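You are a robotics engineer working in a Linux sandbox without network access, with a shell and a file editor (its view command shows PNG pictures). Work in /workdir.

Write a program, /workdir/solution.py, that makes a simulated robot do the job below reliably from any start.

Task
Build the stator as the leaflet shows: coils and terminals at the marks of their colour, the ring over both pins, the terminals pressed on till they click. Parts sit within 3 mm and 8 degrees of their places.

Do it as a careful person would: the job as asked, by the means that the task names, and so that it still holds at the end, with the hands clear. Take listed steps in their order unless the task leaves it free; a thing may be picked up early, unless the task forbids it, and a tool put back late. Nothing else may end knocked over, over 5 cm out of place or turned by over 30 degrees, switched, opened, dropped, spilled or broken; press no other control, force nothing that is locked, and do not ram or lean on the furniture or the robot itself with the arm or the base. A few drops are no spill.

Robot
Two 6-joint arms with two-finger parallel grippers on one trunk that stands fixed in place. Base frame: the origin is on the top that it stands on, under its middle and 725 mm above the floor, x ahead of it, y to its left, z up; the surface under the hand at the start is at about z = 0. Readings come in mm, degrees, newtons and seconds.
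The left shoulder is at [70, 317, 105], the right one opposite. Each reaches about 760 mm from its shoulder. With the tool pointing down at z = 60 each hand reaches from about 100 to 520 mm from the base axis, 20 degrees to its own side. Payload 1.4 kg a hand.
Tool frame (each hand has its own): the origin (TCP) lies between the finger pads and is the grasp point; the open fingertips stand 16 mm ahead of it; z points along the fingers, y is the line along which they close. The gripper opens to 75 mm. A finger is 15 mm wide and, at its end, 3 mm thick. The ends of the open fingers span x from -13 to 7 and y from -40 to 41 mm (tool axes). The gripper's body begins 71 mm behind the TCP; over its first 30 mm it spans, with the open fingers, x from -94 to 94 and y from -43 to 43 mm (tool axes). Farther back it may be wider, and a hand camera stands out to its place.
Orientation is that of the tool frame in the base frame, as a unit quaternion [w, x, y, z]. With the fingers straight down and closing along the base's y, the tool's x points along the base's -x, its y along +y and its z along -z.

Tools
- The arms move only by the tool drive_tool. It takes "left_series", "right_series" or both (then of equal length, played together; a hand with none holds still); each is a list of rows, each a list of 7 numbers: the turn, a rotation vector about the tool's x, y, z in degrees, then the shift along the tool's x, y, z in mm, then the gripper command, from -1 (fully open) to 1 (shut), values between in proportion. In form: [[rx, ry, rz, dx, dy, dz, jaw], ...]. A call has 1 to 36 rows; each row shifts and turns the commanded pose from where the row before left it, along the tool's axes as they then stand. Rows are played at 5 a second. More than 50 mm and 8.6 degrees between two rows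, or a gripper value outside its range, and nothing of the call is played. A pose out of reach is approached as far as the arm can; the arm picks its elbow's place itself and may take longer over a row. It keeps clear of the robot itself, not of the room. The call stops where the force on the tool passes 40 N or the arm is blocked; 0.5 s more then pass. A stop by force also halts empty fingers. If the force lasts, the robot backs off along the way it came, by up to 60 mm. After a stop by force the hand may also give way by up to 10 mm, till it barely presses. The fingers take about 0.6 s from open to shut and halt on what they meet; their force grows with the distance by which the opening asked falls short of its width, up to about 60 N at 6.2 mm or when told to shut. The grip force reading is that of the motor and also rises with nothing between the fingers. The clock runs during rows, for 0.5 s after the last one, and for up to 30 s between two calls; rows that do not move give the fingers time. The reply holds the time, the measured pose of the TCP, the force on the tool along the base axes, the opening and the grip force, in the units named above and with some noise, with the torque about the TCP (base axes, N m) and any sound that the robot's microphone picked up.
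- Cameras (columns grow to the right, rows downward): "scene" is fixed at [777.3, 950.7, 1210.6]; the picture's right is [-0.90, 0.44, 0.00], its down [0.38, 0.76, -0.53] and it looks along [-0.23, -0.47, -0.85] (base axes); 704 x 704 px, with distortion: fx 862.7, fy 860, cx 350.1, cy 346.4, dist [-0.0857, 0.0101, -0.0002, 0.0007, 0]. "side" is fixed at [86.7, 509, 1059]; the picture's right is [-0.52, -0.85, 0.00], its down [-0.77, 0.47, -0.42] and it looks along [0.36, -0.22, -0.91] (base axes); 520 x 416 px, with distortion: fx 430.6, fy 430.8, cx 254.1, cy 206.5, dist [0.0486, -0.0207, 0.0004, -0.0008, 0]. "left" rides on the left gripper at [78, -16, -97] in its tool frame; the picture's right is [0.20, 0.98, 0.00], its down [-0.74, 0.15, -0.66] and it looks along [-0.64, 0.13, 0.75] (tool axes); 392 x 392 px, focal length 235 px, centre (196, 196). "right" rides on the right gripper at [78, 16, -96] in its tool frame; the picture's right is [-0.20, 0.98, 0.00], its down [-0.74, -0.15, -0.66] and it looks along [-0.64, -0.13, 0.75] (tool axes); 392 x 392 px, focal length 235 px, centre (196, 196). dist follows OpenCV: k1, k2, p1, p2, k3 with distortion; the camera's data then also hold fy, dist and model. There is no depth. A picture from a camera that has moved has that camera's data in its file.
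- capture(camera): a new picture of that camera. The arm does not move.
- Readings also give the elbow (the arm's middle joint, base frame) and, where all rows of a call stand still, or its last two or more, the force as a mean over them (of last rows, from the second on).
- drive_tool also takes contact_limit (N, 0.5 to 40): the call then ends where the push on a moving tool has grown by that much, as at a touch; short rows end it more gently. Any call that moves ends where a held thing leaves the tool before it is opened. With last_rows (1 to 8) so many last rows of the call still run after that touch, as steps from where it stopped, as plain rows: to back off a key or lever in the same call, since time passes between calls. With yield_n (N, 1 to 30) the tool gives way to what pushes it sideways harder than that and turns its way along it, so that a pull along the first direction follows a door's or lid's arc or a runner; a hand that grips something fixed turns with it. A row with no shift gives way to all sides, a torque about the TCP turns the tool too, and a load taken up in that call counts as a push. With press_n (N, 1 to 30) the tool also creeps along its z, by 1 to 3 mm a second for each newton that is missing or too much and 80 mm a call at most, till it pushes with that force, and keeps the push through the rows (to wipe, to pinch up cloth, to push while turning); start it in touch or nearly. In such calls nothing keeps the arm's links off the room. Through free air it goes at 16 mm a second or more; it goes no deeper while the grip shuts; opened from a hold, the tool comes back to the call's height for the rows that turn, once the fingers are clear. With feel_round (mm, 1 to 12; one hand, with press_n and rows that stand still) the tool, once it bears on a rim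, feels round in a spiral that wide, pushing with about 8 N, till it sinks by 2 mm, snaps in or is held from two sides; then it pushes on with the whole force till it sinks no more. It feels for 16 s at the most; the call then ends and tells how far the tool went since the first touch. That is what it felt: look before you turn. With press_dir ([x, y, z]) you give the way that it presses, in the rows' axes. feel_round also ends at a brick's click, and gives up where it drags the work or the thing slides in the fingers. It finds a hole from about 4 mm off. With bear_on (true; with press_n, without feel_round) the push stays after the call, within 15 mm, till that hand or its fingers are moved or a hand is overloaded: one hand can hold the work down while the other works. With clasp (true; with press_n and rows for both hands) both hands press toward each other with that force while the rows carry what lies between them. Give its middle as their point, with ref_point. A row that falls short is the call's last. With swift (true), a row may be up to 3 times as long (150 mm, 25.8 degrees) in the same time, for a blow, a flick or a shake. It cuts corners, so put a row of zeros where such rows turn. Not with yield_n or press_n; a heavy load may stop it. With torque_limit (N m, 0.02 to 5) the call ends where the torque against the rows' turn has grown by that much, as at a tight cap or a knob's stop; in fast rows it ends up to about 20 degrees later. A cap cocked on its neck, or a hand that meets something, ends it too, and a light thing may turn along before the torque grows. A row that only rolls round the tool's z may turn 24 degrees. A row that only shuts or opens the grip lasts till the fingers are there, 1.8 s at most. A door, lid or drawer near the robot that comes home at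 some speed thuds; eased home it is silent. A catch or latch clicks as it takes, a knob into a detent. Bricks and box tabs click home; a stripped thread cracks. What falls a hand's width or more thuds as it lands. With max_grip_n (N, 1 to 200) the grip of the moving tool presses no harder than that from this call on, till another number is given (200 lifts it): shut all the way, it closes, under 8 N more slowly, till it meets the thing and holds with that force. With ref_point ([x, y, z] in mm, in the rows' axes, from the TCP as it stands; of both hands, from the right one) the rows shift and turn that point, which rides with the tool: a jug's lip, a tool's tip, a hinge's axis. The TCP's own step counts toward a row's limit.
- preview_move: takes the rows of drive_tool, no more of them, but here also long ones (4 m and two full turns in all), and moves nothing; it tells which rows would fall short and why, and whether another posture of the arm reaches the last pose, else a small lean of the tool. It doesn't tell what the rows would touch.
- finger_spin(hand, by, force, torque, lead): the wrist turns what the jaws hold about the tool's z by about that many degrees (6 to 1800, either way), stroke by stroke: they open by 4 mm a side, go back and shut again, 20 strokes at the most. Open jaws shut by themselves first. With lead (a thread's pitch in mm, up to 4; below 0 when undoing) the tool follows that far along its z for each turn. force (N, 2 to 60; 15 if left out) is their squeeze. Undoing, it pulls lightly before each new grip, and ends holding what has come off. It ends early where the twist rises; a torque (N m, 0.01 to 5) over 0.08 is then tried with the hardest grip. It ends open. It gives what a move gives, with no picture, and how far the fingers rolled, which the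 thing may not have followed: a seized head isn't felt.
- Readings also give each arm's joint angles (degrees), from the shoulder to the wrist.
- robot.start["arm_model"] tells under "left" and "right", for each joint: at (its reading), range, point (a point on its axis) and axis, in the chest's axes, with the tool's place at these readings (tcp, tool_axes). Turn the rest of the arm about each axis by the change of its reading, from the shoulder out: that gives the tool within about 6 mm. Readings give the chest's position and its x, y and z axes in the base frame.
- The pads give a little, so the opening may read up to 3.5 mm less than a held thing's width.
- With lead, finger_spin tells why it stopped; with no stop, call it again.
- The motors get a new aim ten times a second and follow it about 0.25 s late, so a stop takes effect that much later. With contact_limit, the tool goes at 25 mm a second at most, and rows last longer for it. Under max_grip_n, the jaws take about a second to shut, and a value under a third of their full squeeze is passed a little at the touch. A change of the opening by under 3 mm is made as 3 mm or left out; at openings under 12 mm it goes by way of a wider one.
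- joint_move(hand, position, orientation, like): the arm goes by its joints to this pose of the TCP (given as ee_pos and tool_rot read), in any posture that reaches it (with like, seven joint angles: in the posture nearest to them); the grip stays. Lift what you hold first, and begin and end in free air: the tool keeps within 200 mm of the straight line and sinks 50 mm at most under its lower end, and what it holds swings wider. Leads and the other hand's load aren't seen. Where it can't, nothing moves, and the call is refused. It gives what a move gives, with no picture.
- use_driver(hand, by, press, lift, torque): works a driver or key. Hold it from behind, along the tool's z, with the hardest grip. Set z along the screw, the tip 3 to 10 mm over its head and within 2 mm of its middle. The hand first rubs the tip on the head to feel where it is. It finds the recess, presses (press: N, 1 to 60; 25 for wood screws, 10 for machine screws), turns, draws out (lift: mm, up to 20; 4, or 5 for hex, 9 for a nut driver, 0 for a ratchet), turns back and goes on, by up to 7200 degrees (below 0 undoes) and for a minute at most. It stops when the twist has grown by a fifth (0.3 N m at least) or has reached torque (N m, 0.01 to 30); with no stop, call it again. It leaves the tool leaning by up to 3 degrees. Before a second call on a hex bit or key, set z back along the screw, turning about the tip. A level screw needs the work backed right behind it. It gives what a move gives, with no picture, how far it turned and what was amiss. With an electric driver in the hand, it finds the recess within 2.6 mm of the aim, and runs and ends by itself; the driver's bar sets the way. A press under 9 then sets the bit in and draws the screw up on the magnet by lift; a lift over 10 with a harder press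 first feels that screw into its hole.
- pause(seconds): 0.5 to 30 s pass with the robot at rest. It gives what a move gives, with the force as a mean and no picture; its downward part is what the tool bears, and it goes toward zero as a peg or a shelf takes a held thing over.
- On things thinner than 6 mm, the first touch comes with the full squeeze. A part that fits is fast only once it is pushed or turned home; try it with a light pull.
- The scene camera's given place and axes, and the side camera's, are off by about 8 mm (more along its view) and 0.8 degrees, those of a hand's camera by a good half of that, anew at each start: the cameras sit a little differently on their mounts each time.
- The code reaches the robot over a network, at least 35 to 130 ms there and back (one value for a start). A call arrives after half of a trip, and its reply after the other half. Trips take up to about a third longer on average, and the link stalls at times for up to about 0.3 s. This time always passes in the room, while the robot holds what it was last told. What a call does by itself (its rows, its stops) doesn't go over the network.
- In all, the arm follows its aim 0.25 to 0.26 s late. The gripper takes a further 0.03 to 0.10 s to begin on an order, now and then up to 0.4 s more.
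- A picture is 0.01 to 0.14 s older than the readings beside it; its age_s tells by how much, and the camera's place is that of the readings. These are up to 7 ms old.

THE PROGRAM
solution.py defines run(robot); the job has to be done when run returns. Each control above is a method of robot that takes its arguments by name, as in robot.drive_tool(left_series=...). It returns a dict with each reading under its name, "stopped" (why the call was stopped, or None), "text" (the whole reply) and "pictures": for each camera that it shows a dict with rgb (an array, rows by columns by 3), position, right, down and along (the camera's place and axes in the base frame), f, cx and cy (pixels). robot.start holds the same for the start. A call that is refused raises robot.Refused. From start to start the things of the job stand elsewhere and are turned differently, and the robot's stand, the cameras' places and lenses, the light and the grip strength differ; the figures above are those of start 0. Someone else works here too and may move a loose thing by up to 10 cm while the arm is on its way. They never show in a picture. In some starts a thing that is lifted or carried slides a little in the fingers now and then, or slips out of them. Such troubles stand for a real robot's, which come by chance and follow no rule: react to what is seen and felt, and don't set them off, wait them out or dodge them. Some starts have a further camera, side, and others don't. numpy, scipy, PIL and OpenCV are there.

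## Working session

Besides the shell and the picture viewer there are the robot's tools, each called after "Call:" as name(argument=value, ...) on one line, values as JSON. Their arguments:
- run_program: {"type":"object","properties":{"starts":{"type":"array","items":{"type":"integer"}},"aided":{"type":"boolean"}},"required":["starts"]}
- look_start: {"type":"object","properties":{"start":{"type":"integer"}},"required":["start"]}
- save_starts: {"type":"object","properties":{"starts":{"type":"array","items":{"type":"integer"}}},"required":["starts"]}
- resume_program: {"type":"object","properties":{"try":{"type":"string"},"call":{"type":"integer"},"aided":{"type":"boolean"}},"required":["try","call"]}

Start 0 reads:
time_s: 0.0
left_ee_pos: [195.2, 625.8, 109.3]
left_tool_rot: [0.0, -0.003, 1.0, 0.008]
left_ft_force: [-0.3, -0.3, -0.2]
left_moment: [0.01, 0.0, 0.0]
left_width: 75.2
left_grasp_force: 0.1
left_joint angles: [-61.0, 21.5, 0.0, 82.5, 75.2, 90.5, -60.7]
left_elbow: [116.9, 402.0, 350.9]
right_ee_pos: [388.2, -220.5, 118.2]
right_tool_rot: [-0.017, 0.001, 1.0, -0.002]
right_ft_force: [-0.3, -0.2, 0.2]
right_moment: [0.01, 0.01, -0.01]
right_width: 75.2
right_grasp_force: 0.0
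right_joint angles: [12.0, 26.2, 0.0, 74.1, 81.6, 89.8, 12.1]
right_elbow: [193.9, -272.0, 342.0]
chest position: [0.1, 0.0, 105.0]
chest axes: [[1.0, 0.0, 0.0], [0.0, 1.0, 0.0], [0.0, 0.0, 1.0]]
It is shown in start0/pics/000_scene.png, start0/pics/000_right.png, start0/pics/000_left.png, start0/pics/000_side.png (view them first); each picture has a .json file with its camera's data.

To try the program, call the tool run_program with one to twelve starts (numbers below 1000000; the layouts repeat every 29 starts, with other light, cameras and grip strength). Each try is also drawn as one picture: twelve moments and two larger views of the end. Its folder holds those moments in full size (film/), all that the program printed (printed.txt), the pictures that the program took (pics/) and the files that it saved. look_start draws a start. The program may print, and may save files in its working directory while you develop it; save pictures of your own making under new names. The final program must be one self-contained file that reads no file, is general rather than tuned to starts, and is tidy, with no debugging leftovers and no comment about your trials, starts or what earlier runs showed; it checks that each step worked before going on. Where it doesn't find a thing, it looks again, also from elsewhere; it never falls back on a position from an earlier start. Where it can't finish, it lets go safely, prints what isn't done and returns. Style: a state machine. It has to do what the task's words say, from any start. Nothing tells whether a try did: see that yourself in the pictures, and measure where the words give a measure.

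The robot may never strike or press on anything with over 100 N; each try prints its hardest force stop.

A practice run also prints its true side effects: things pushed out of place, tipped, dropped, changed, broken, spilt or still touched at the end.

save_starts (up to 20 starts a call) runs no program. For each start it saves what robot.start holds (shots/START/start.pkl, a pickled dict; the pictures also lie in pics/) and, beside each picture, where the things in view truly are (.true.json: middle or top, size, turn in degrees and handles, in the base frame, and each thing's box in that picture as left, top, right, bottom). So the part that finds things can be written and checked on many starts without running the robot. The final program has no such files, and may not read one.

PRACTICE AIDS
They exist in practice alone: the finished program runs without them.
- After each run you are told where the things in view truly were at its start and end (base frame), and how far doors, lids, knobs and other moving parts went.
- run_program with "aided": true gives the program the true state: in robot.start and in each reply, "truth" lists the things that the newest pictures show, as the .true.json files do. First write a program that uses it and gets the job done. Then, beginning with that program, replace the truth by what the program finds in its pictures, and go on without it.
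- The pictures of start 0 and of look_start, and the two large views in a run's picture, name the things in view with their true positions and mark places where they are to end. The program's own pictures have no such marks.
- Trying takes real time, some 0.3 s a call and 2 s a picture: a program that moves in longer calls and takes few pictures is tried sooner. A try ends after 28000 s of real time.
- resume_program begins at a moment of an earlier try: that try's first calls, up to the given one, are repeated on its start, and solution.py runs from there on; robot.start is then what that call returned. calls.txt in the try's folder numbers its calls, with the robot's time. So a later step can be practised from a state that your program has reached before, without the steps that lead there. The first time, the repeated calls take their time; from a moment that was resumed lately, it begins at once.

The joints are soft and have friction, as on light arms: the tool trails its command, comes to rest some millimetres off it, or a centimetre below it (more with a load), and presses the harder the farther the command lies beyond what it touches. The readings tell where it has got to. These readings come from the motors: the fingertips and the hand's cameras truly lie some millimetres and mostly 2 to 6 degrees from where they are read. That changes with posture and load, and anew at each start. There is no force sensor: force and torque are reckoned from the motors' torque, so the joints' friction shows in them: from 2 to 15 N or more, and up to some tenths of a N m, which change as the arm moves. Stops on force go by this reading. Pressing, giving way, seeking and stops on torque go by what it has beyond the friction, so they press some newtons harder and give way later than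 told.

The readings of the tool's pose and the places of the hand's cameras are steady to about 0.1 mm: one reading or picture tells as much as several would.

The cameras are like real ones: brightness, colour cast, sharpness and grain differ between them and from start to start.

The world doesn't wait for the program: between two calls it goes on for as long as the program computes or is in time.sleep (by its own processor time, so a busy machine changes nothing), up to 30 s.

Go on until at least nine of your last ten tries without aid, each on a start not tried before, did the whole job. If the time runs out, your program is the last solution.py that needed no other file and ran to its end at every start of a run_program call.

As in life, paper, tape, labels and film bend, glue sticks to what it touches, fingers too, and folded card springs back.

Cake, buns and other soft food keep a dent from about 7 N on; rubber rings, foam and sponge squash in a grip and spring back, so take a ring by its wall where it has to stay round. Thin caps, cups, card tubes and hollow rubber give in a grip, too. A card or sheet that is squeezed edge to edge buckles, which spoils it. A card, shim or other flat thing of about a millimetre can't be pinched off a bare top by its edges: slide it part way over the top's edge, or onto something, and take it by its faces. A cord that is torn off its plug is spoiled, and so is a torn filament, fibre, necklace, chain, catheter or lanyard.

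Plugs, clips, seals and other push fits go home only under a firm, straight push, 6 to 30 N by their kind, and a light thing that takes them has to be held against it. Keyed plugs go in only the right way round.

```bash
cd /workdir; ls -laR . | head -50; cat start0/pics/*.json; nproc; free -g; python3 -c "import cv2, scipy, numpy, sys; print(cv2.__version__, scipy.__version__, numpy.__version__, sys.version)"
```

```text
.:
total 16
drwxr-xr-x  4 agent agent 4096 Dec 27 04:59 .
drwxr-xr-x 22 root  root  4096 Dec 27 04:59 ..
drwxr-xr-x  2 agent agent 4096 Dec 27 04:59 pics
drwxr-xr-x  3 agent agent 4096 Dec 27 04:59 start0

./pics:
total 8
drwxr-xr-x 2 agent agent 4096 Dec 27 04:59 .
drwxr-xr-x 4 agent agent 4096 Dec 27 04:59 ..

./start0:
total 12
drwxr-xr-x 3 agent agent 4096 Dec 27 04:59 .
drwxr-xr-x 4 agent agent 4096 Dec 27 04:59 ..
drwxr-xr-x 2 agent agent 4096 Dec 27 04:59 pics

./start0/pics:
total 1396
drwxr-xr-x 2 agent agent   4096 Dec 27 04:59 .
drwxr-xr-x 3 agent agent   4096 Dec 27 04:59 ..
-rw-r--r-- 1 agent agent    195 Jan  1  1970 000_left.json
-rw-r--r-- 1 agent agent 227456 Jan  1  1970 000_left.png
-rw-r--r-- 1 agent agent    196 Jan  1  1970 000_right.json
-rw-r--r-- 1 agent agent 191877 Jan  1  1970 000_right.png
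-rw-r--r-- 1 agent agent    273 Jan  1  1970 000_scene.json
-rw-r--r-- 1 agent agent 638607 Jan  1  1970 000_scene.png
-rw-r--r-- 1 agent agent    275 Jan  1  1970 000_side.json
-rw-r--r-- 1 agent agent 344005 Jan  1  1970 000_side.png
{"position": [117.7, 607.8, 204.3], "right": [-0.2084, 0.9778, 0.0171], "down": [0.7394, 0.1461, 0.6573], "along": [0.6403, 0.1497, -0.7534], "f": 235.1, "cx": 196.0, "cy": 196.0, "age_s": 0.032}{"position": [313.9, -203.8, 217.0], "right": [0.204, 0.979, -0.0094], "down": [0.7607, -0.1524, 0.6309], "along": [0.6162, -0.1358, -0.7758], "f": 235.1, "cx": 196.0, "cy": 196.0, "age_s": 0.047}{"position": [777.3, 950.7, 1210.6], "right": [-0.896, 0.4441, 0.0], "down": [0.3778, 0.7622, -0.5256], "along": [-0.2334, -0.471, -0.8507], "f": 862.7, "cx": 350.1, "cy": 346.4, "fy": 860.0, "dist": [-0.0857, 0.0101, -0.0002, 0.0007, 0], "model": "radial", "age_s": 0.042}{"position": [86.7, 509.0, 1059.0], "right": [-0.5218, -0.8531, 0.0], "down": [-0.7731, 0.4729, -0.4228], "along": [0.3607, -0.2206, -0.9062], "f": 430.6, "cx": 254.1, "cy": 206.5, "fy": 430.8, "dist": [0.0486, -0.0207, 0.0004, -0.0008, 0], "model": "radial", "age_s": 0.017}2
               total        used        free      shared  buff/cache   available
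Mem:               3           0           3           0           0           3
Swap:              0           0           0
4.12.0 1.16.1 2.3.5 3.13.15 (main, Aug  5 2026, 12:25:43) [GCC 15.3.0]
```

View /workdir/start0/pics/000_scene.png

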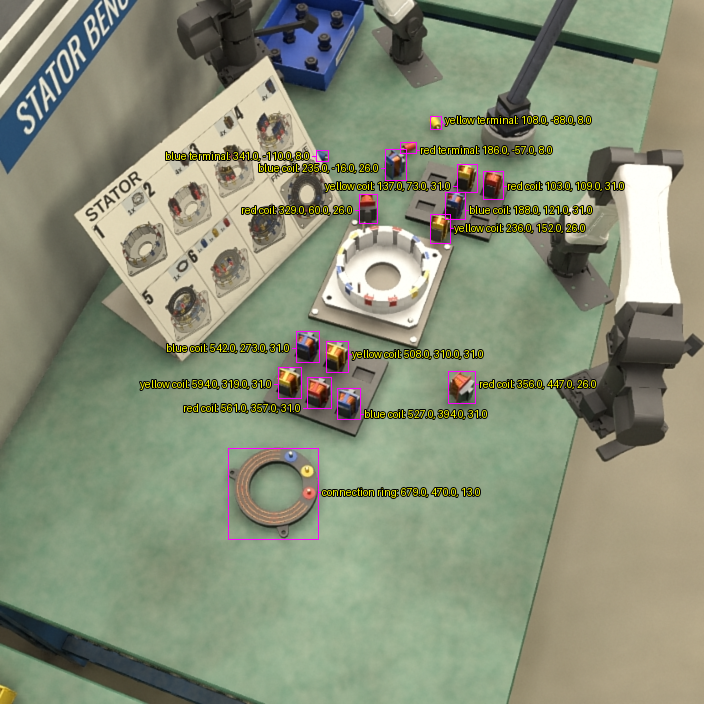

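View /workdir/start0/pics/000_right.png

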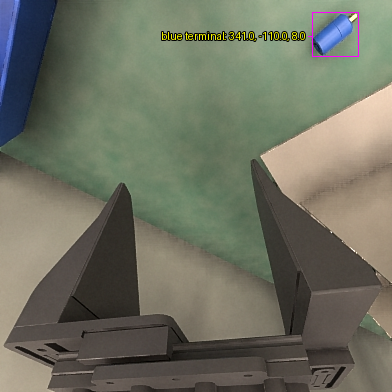

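View /workdir/start0/pics/000_left.png

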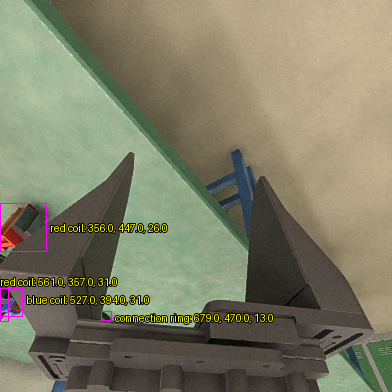

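View /workdir/start0/pics/000_side.png

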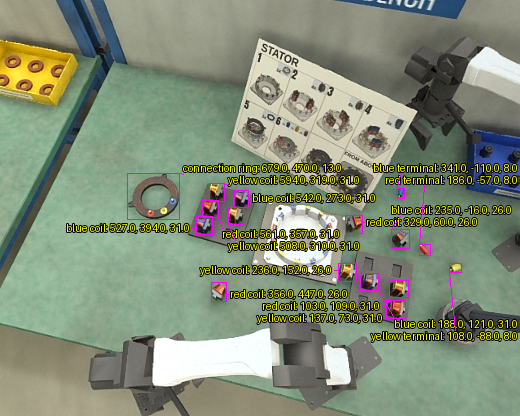

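Call:
save_starts(starts=[0,1,2,3,4,5,6,7,8,9,10,11,12,13,14])

```text
shots/0: start.pkl, pics/000_scene.true.json, pics/000_right.true.json, pics/000_left.true.json, pics/000_side.true.json
shots/1: start.pkl, pics/000_scene.true.json, pics/000_right.true.json, pics/000_left.true.json, pics/000_side.true.json
shots/2: start.pkl, pics/000_scene.true.json, pics/000_right.true.json, pics/000_left.true.json, pics/000_side.true.json
shots/3: start.pkl, pics/000_scene.true.json, pics/000_right.true.json, pics/000_left.true.json, pics/000_side.true.json
shots/4: start.pkl, pics/000_scene.true.json, pics/000_right.true.json, pics/000_left.true.json, pics/000_side.true.json
shots/5: start.pkl, pics/000_scene.true.json, pics/000_right.true.json, pics/000_left.true.json, pics/000_side.true.json
shots/6: start.pkl, pics/000_scene.true.json, pics/000_right.true.json, pics/000_left.true.json, pics/000_side.true.json
shots/7: start.pkl, pics/000_scene.true.json, pics/000_right.true.json, pics/000_left.true.json, pics/000_side.true.json
shots/8: start.pkl, pics/000_scene.true.json, pics/000_right.true.json, pics/000_left.true.json, pics/000_side.true.json
shots/9: start.pkl, pics/000_scene.true.json, pics/000_right.true.json, pics/000_left.true.json, pics/000_side.true.json
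shots/10: start.pkl, pics/000_scene.true.json, pics/000_right.true.json, pics/000_left.true.json, pics/000_side.true.json
shots/11: start.pkl, pics/000_scene.true.json, pics/000_right.true.json, pics/000_left.true.json, pics/000_side.true.json
shots/12: start.pkl, pics/000_scene.true.json, pics/000_right.true.json, pics/000_left.true.json, pics/000_side.true.json
shots/13: start.pkl, pics/000_scene.true.json, pics/000_right.true.json, pics/000_left.true.json, pics/000_side.true.json
shots/14: start.pkl, pics/000_scene.true.json, pics/000_right.true.json, pics/000_left.true.json, pics/000_side.true.json
```

```bash
cd /workdir; ls -R shots/0; cat shots/0/pics/000_scene.true.json; python3 -c "
import pickle
s=pickle.load(open('shots/0/start.pkl','rb'))
for k,v in s.items():
    if k=='pictures':
        for c,p in v.items(): print(c,{a:(b.shape if hasattr(b,'shape') else b) for a,b in p.items()})
    else: print(k,repr(v))
"
```

```text
shots/0:
pics
start.pkl

shots/0/pics:
000_left.json
000_left.png
000_left.true.json
000_right.json
000_right.png
000_right.true.json
000_scene.json
000_scene.png
000_scene.true.json
000_side.json
000_side.png
000_side.true.json
{"time_s": 0.0, "things": [{"name": "red coil", "centre": [561.0, 357.0, 31.0], "size": [35.0, 33.0, 51.0], "yaw": -138.0, "tilt": 0, "foot_top_z": [5.0, 56.0], "box": [307, 377, 331, 408]}, {"name": "red coil", "centre": [329.0, 60.0, 26.0], "size": [35.0, 33.0, 51.0], "yaw": 68.0, "tilt": 2, "foot_top_z": [0.0, 52.0], "box": [359, 194, 377, 223]}, {"name": "yellow coil", "centre": [508.0, 310.0, 31.0], "size": [35.0, 33.0, 51.0], "yaw": -138.0, "tilt": 0, "foot_top_z": [5.0, 56.0], "box": [326, 341, 348, 372]}, {"name": "yellow coil", "centre": [236.0, 152.0, 26.0], "size": [35.0, 33.0, 51.0], "yaw": -135.0, "tilt":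 3, "foot_top_z": [-1.0, 52.0], "box": [430, 214, 450, 243]}, {"name": "blue coil", "centre": [527.0, 394.0, 31.0], "size": [35.0, 33.0, 51.0], "yaw": -138.0, "tilt": 0, "foot_top_z": [5.0, 56.0], "box": [337, 388, 360, 419]}, {"name": "blue coil", "centre": [235.0, -16.0, 26.0], "size": [35.0, 33.0, 51.0], "yaw": -165.0, "tilt": 0, "foot_top_z": [0.0, 51.0], "box": [385, 149, 406, 180]}, {"name": "red coil", "centre": [103.0, 109.0, 31.0], "size": [35.0, 33.0, 51.0], "yaw": -136.0, "tilt": 0, "foot_top_z": [5.0, 56.0], "box": [483, 171, 503, 199]}, {"name": "red coil", "centre": [356.0, 447.0, 26.0], "size": [35.0, 33.0, 51.0], "yaw": 112.0, "tilt": 0, "foot_top_z": [0.0, 51.0], "box": [448, 371, 475, 403]}, {"name": "yellow coil", "centre": [137.0, 73.0, 31.0], "size": [35.0, 33.0, 51.0], "yaw": -136.0, "tilt": 0, "foot_top_z": [5.0, 56.0], "box": [457, 164, 477, 192]}, {"name": "yellow coil", "centre": [594.0, 319.0, 31.0], "size": [35.0, 33.0, 51.0], "yaw": -138.0, "tilt": 0, "foot_top_z": [5.0, 56.0], "box": [278, 367, 301, 398]}, {"name": "blue coil", "centre": [188.0, 121.0, 31.0], "size": [35.0, 33.0, 51.0], "yaw": -136.0, "tilt": 0, "foot_top_z": [5.0, 56.0], "box": [445, 192, 465, 219]}, {"name": "blue coil", "centre": [542.0, 273.0, 31.0], "size": [35.0, 33.0, 51.0], "yaw": -138.0, "tilt": 0, "foot_top_z": [5.0, 56.0], "box": [296, 331, 319, 362]}, {"name": "connection ring", "centre": [679.0, 470.0, 13.0], "size": [138.0, 124.0, 26.0], "yaw": -90.0, "tilt": 0, "foot_top_z": [0.0, 26.0], "box": [228, 448, 318, 539]}, {"name": "red terminal", "centre": [186.0, -57.0, 8.0], "size": [15.0, 15.0, 28.0], "yaw": -178.0, "tilt": 90, "foot_top_z": [0.0, 15.0], "box": [400, 142, 416, 153]}, {"name": "yellow terminal", "centre": [108.0, -88.0, 8.0], "size": [15.0, 15.0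, 28.0], "yaw": -98.0, "tilt": 90, "foot_top_z": [0.0, 15.0], "box": [430, 116, 441, 129]}, {"name": "blue terminal", "centre": [341.0, -110.0, 8.0], "size": [15.0, 15.0, 28.0], "yaw": -56.0, "tilt": 90, "foot_top_z": [0.0, 15.0], "box": [316, 150, 328, 161]}]}stopped None
text 'time_s: 0.0\nleft_ee_pos: [195.2, 625.8, 109.3]\nleft_tool_rot: [0.0, -0.003, 1.0, 0.008]\nleft_ft_force: [-0.3, -0.3, -0.2]\nleft_moment: [0.01, 0.0, 0.0]\nleft_width: 75.2\nleft_grasp_force: 0.1\nleft_joint angles: [-61.0, 21.5, 0.0, 82.5, 75.2, 90.5, -60.7]\nleft_elbow: [116.9, 402.0, 350.9]\nright_ee_pos: [388.2, -220.5, 118.2]\nright_tool_rot: [-0.017, 0.001, 1.0, -0.002]\nright_ft_force: [-0.3, -0.2, 0.2]\nright_moment: [0.01, 0.01, -0.01]\nright_width: 75.2\nright_grasp_force: 0.0\nright_joint angles: [12.0, 26.2, 0.0, 74.1, 81.6, 89.8, 12.1]\nright_elbow: [193.9, -272.0, 342.0]\nchest position: [0.1, 0.0, 105.0]\nchest axes: [[1.0, 0.0, 0.0], [0.0, 1.0, 0.0], [0.0, 0.0, 1.0]]'
time_s 0.0
left_ee_pos [195.2, 625.8, 109.3]
left_tool_rot [0.0, -0.003, 1.0, 0.008]
left_ft_force [-0.3, -0.3, -0.2]
left_moment [0.01, 0.0, 0.0]
left_width 75.2
left_grasp_force 0.1
left_joint angles [-61.0, 21.5, 0.0, 82.5, 75.2, 90.5, -60.7]
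left_elbow [116.9, 402.0, 350.9]
right_ee_pos [388.2, -220.5, 118.2]
right_tool_rot [-0.017, 0.001, 1.0, -0.002]
right_ft_force [-0.3, -0.2, 0.2]
right_moment [0.01, 0.01, -0.01]
right_width 75.2
right_grasp_force 0.0
right_joint angles [12.0, 26.2, 0.0, 74.1, 81.6, 89.8, 12.1]
right_elbow [193.9, -272.0, 342.0]
chest position [0.1, 0.0, 105.0]
chest axes [[1.0, 0.0, 0.0], [0.0, 1.0, 0.0], [0.0, 0.0, 1.0]]
scene {'position': (3,), 'right': (3,), 'down': (3,), 'along': (3,), 'f': 862.7, 'cx': 350.1, 'cy': 346.4, 'fy': 860.0, 'dist': (5,), 'model': 'radial', 'age_s': 0.042, 'rgb': (704, 704, 3)}
right {'position': (3,), 'right': (3,), 'down': (3,), 'along': (3,), 'f': 235.1, 'cx': 196.0, 'cy': 196.0, 'age_s': 0.047, 'rgb': (392, 392, 3)}
left {'position': (3,), 'right': (3,), 'down': (3,), 'along': (3,), 'f': 235.1, 'cx': 196.0, 'cy': 196.0, 'age_s': 0.032, 'rgb': (392, 392, 3)}
side {'position': (3,), 'right': (3,), 'down': (3,), 'along': (3,), 'f': 430.6, 'cx': 254.1, 'cy': 206.5, 'fy': 430.8, 'dist': (5,), 'model': 'radial', 'age_s': 0.017, 'rgb': (416, 520, 3)}
arm_model {'left': {'at': [-60.99, 21.48, 0.0, 82.53, 75.22, 90.48, -60.71], 'range': [[-148.0, 173.0], [-88.0, 118.0], [0.0, 0.0], [2.0, 175.0], [-88.0, 88.0], [2.0, 178.0], [-118.0, 118.0]], 'point': [[60.0, 300.0, -40.9], [69.7, 317.5, 0.0], [69.7, 317.5, 0.0], [116.6, 402.0, 245.7], [238.9, 622.6, 244.6], [258.5, 658.1, 171.1], [239.3, 624.1, 135.3]], 'axis': [[0.0, 0.0, -1.0], [-0.8746, 0.4849, 0.0], [0.0, 0.0, 0.0], [-0.8746, 0.4849, 0.0], [-0.8746, 0.4849, 0.0], [0.4849, 0.8745, 0.0133], [0.0009, -0.0158, 0.9999]], 'slides': [False, False, False, False, False, False, False], 'tcp': [195.2, 625.9, 4.3], 'tool_axes': [[-1.0, -0.005, 0.0009], [-0.005, 0.9999, 0.0158], [-0.0009, 0.0158, -0.9999]]}, 'right': {'at':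 [11.96, 26.23, 0.0, 74.11, 81.56, 89.8, 12.07], 'range': [[-148.0, 173.0], [-88.0, 118.0], [0.0, 0.0], [2.0, 175.0], [-88.0, 88.0], [2.0, 178.0], [-118.0, 118.0]], 'point': [[60.0, -300.0, -40.9], [79.6, -295.8, 0.0], [79.6, -295.8, 0.0], [193.7, -271.6, 236.9], [440.0, -219.5, 251.9], [476.2, -211.8, 176.6], [436.5, -220.1, 142.7]], 'axis': [[0.0, 0.0, 1.0], [-0.2073, 0.9783, 0.0], [0.0, 0.0, 0.0], [-0.2073, 0.9783, 0.0], [-0.2073, 0.9783, 0.0], [-0.9777, -0.2072, 0.0331], [-0.0331, -0.0034, -0.9994]], 'slides': [False, False, False, False, False, False, False], 'tcp': [388.1, -220.5, 13.2], 'tool_axes': [[-0.9995, 0.002, 0.0331], [0.0019, 1.0, -0.0034], [-0.0331, -0.0034, -0.9994]]}}
```

Call:
save_starts(starts=[15,16,17,18,19,20,21,22,23,24,25,26,27,28])

```text
shots/15: start.pkl, pics/000_scene.true.json, pics/000_right.true.json, pics/000_left.true.json, pics/000_side.true.json
shots/16: start.pkl, pics/000_scene.true.json, pics/000_right.true.json, pics/000_left.true.json, pics/000_side.true.json
shots/17: start.pkl, pics/000_scene.true.json, pics/000_right.true.json, pics/000_left.true.json, pics/000_side.true.json
shots/18: start.pkl, pics/000_scene.true.json, pics/000_right.true.json, pics/000_left.true.json, pics/000_side.true.json
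shots/19: start.pkl, pics/000_scene.true.json, pics/000_right.true.json, pics/000_left.true.json, pics/000_side.true.json
shots/20: start.pkl, pics/000_scene.true.json, pics/000_right.true.json, pics/000_left.true.json, pics/000_side.true.json
shots/21: start.pkl, pics/000_scene.true.json, pics/000_right.true.json, pics/000_left.true.json, pics/000_side.true.json
shots/22: start.pkl, pics/000_scene.true.json, pics/000_right.true.json, pics/000_left.true.json, pics/000_side.true.json
shots/23: start.pkl, pics/000_scene.true.json, pics/000_right.true.json, pics/000_left.true.json, pics/000_side.true.json
shots/24: start.pkl, pics/000_scene.true.json, pics/000_right.true.json, pics/000_left.true.json, pics/000_side.true.json
shots/25: start.pkl, pics/000_scene.true.json, pics/000_right.true.json, pics/000_left.true.json, pics/000_side.true.json
shots/26: start.pkl, pics/000_scene.true.json, pics/000_right.true.json, pics/000_left.true.json, pics/000_side.true.json
shots/27: start.pkl, pics/000_scene.true.json, pics/000_right.true.json, pics/000_left.true.json, pics/000_side.true.json
shots/28: start.pkl, pics/000_scene.true.json, pics/000_right.true.json, pics/000_left.true.json, pics/000_side.true.json
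```

```bash
cd /workdir; mkdir -p dev v; cat > dev/crop.py <<'E'
import sys, cv2
p,x0,y0,x1,y1,s,out=sys.argv[1],*map(int,sys.argv[2:6]),float(sys.argv[6]),sys.argv[7]
im=cv2.imread(p)[y0:y1,x0:x1]
cv2.imwrite(out,cv2.resize(im,None,fx=s,fy=s,interpolation=cv2.INTER_CUBIC))
E
python3 dev/crop.py shots/0/pics/000_scene.png 60 40 360 370 3.5 v/a.png; python3 dev/crop.py shots/0/pics/000_scene.png 220 100 520 550 3 v/b.png
python3 - <<'E'
import cv2,numpy as np
for k in range(4):
    ims=[cv2.imread(f'/workdir/shots/{i}/pics/000_scene.png') for i in range(1+k*6,7+k*6)]
    ims=[cv2.resize(i,(640,640)) for i in ims]
    cv2.imwrite(f'/workdir/v/m{k}.png',np.vstack([np.hstack(ims[:3]),np.hstack(ims[3:])]))
E
```

```text
(no output)
```

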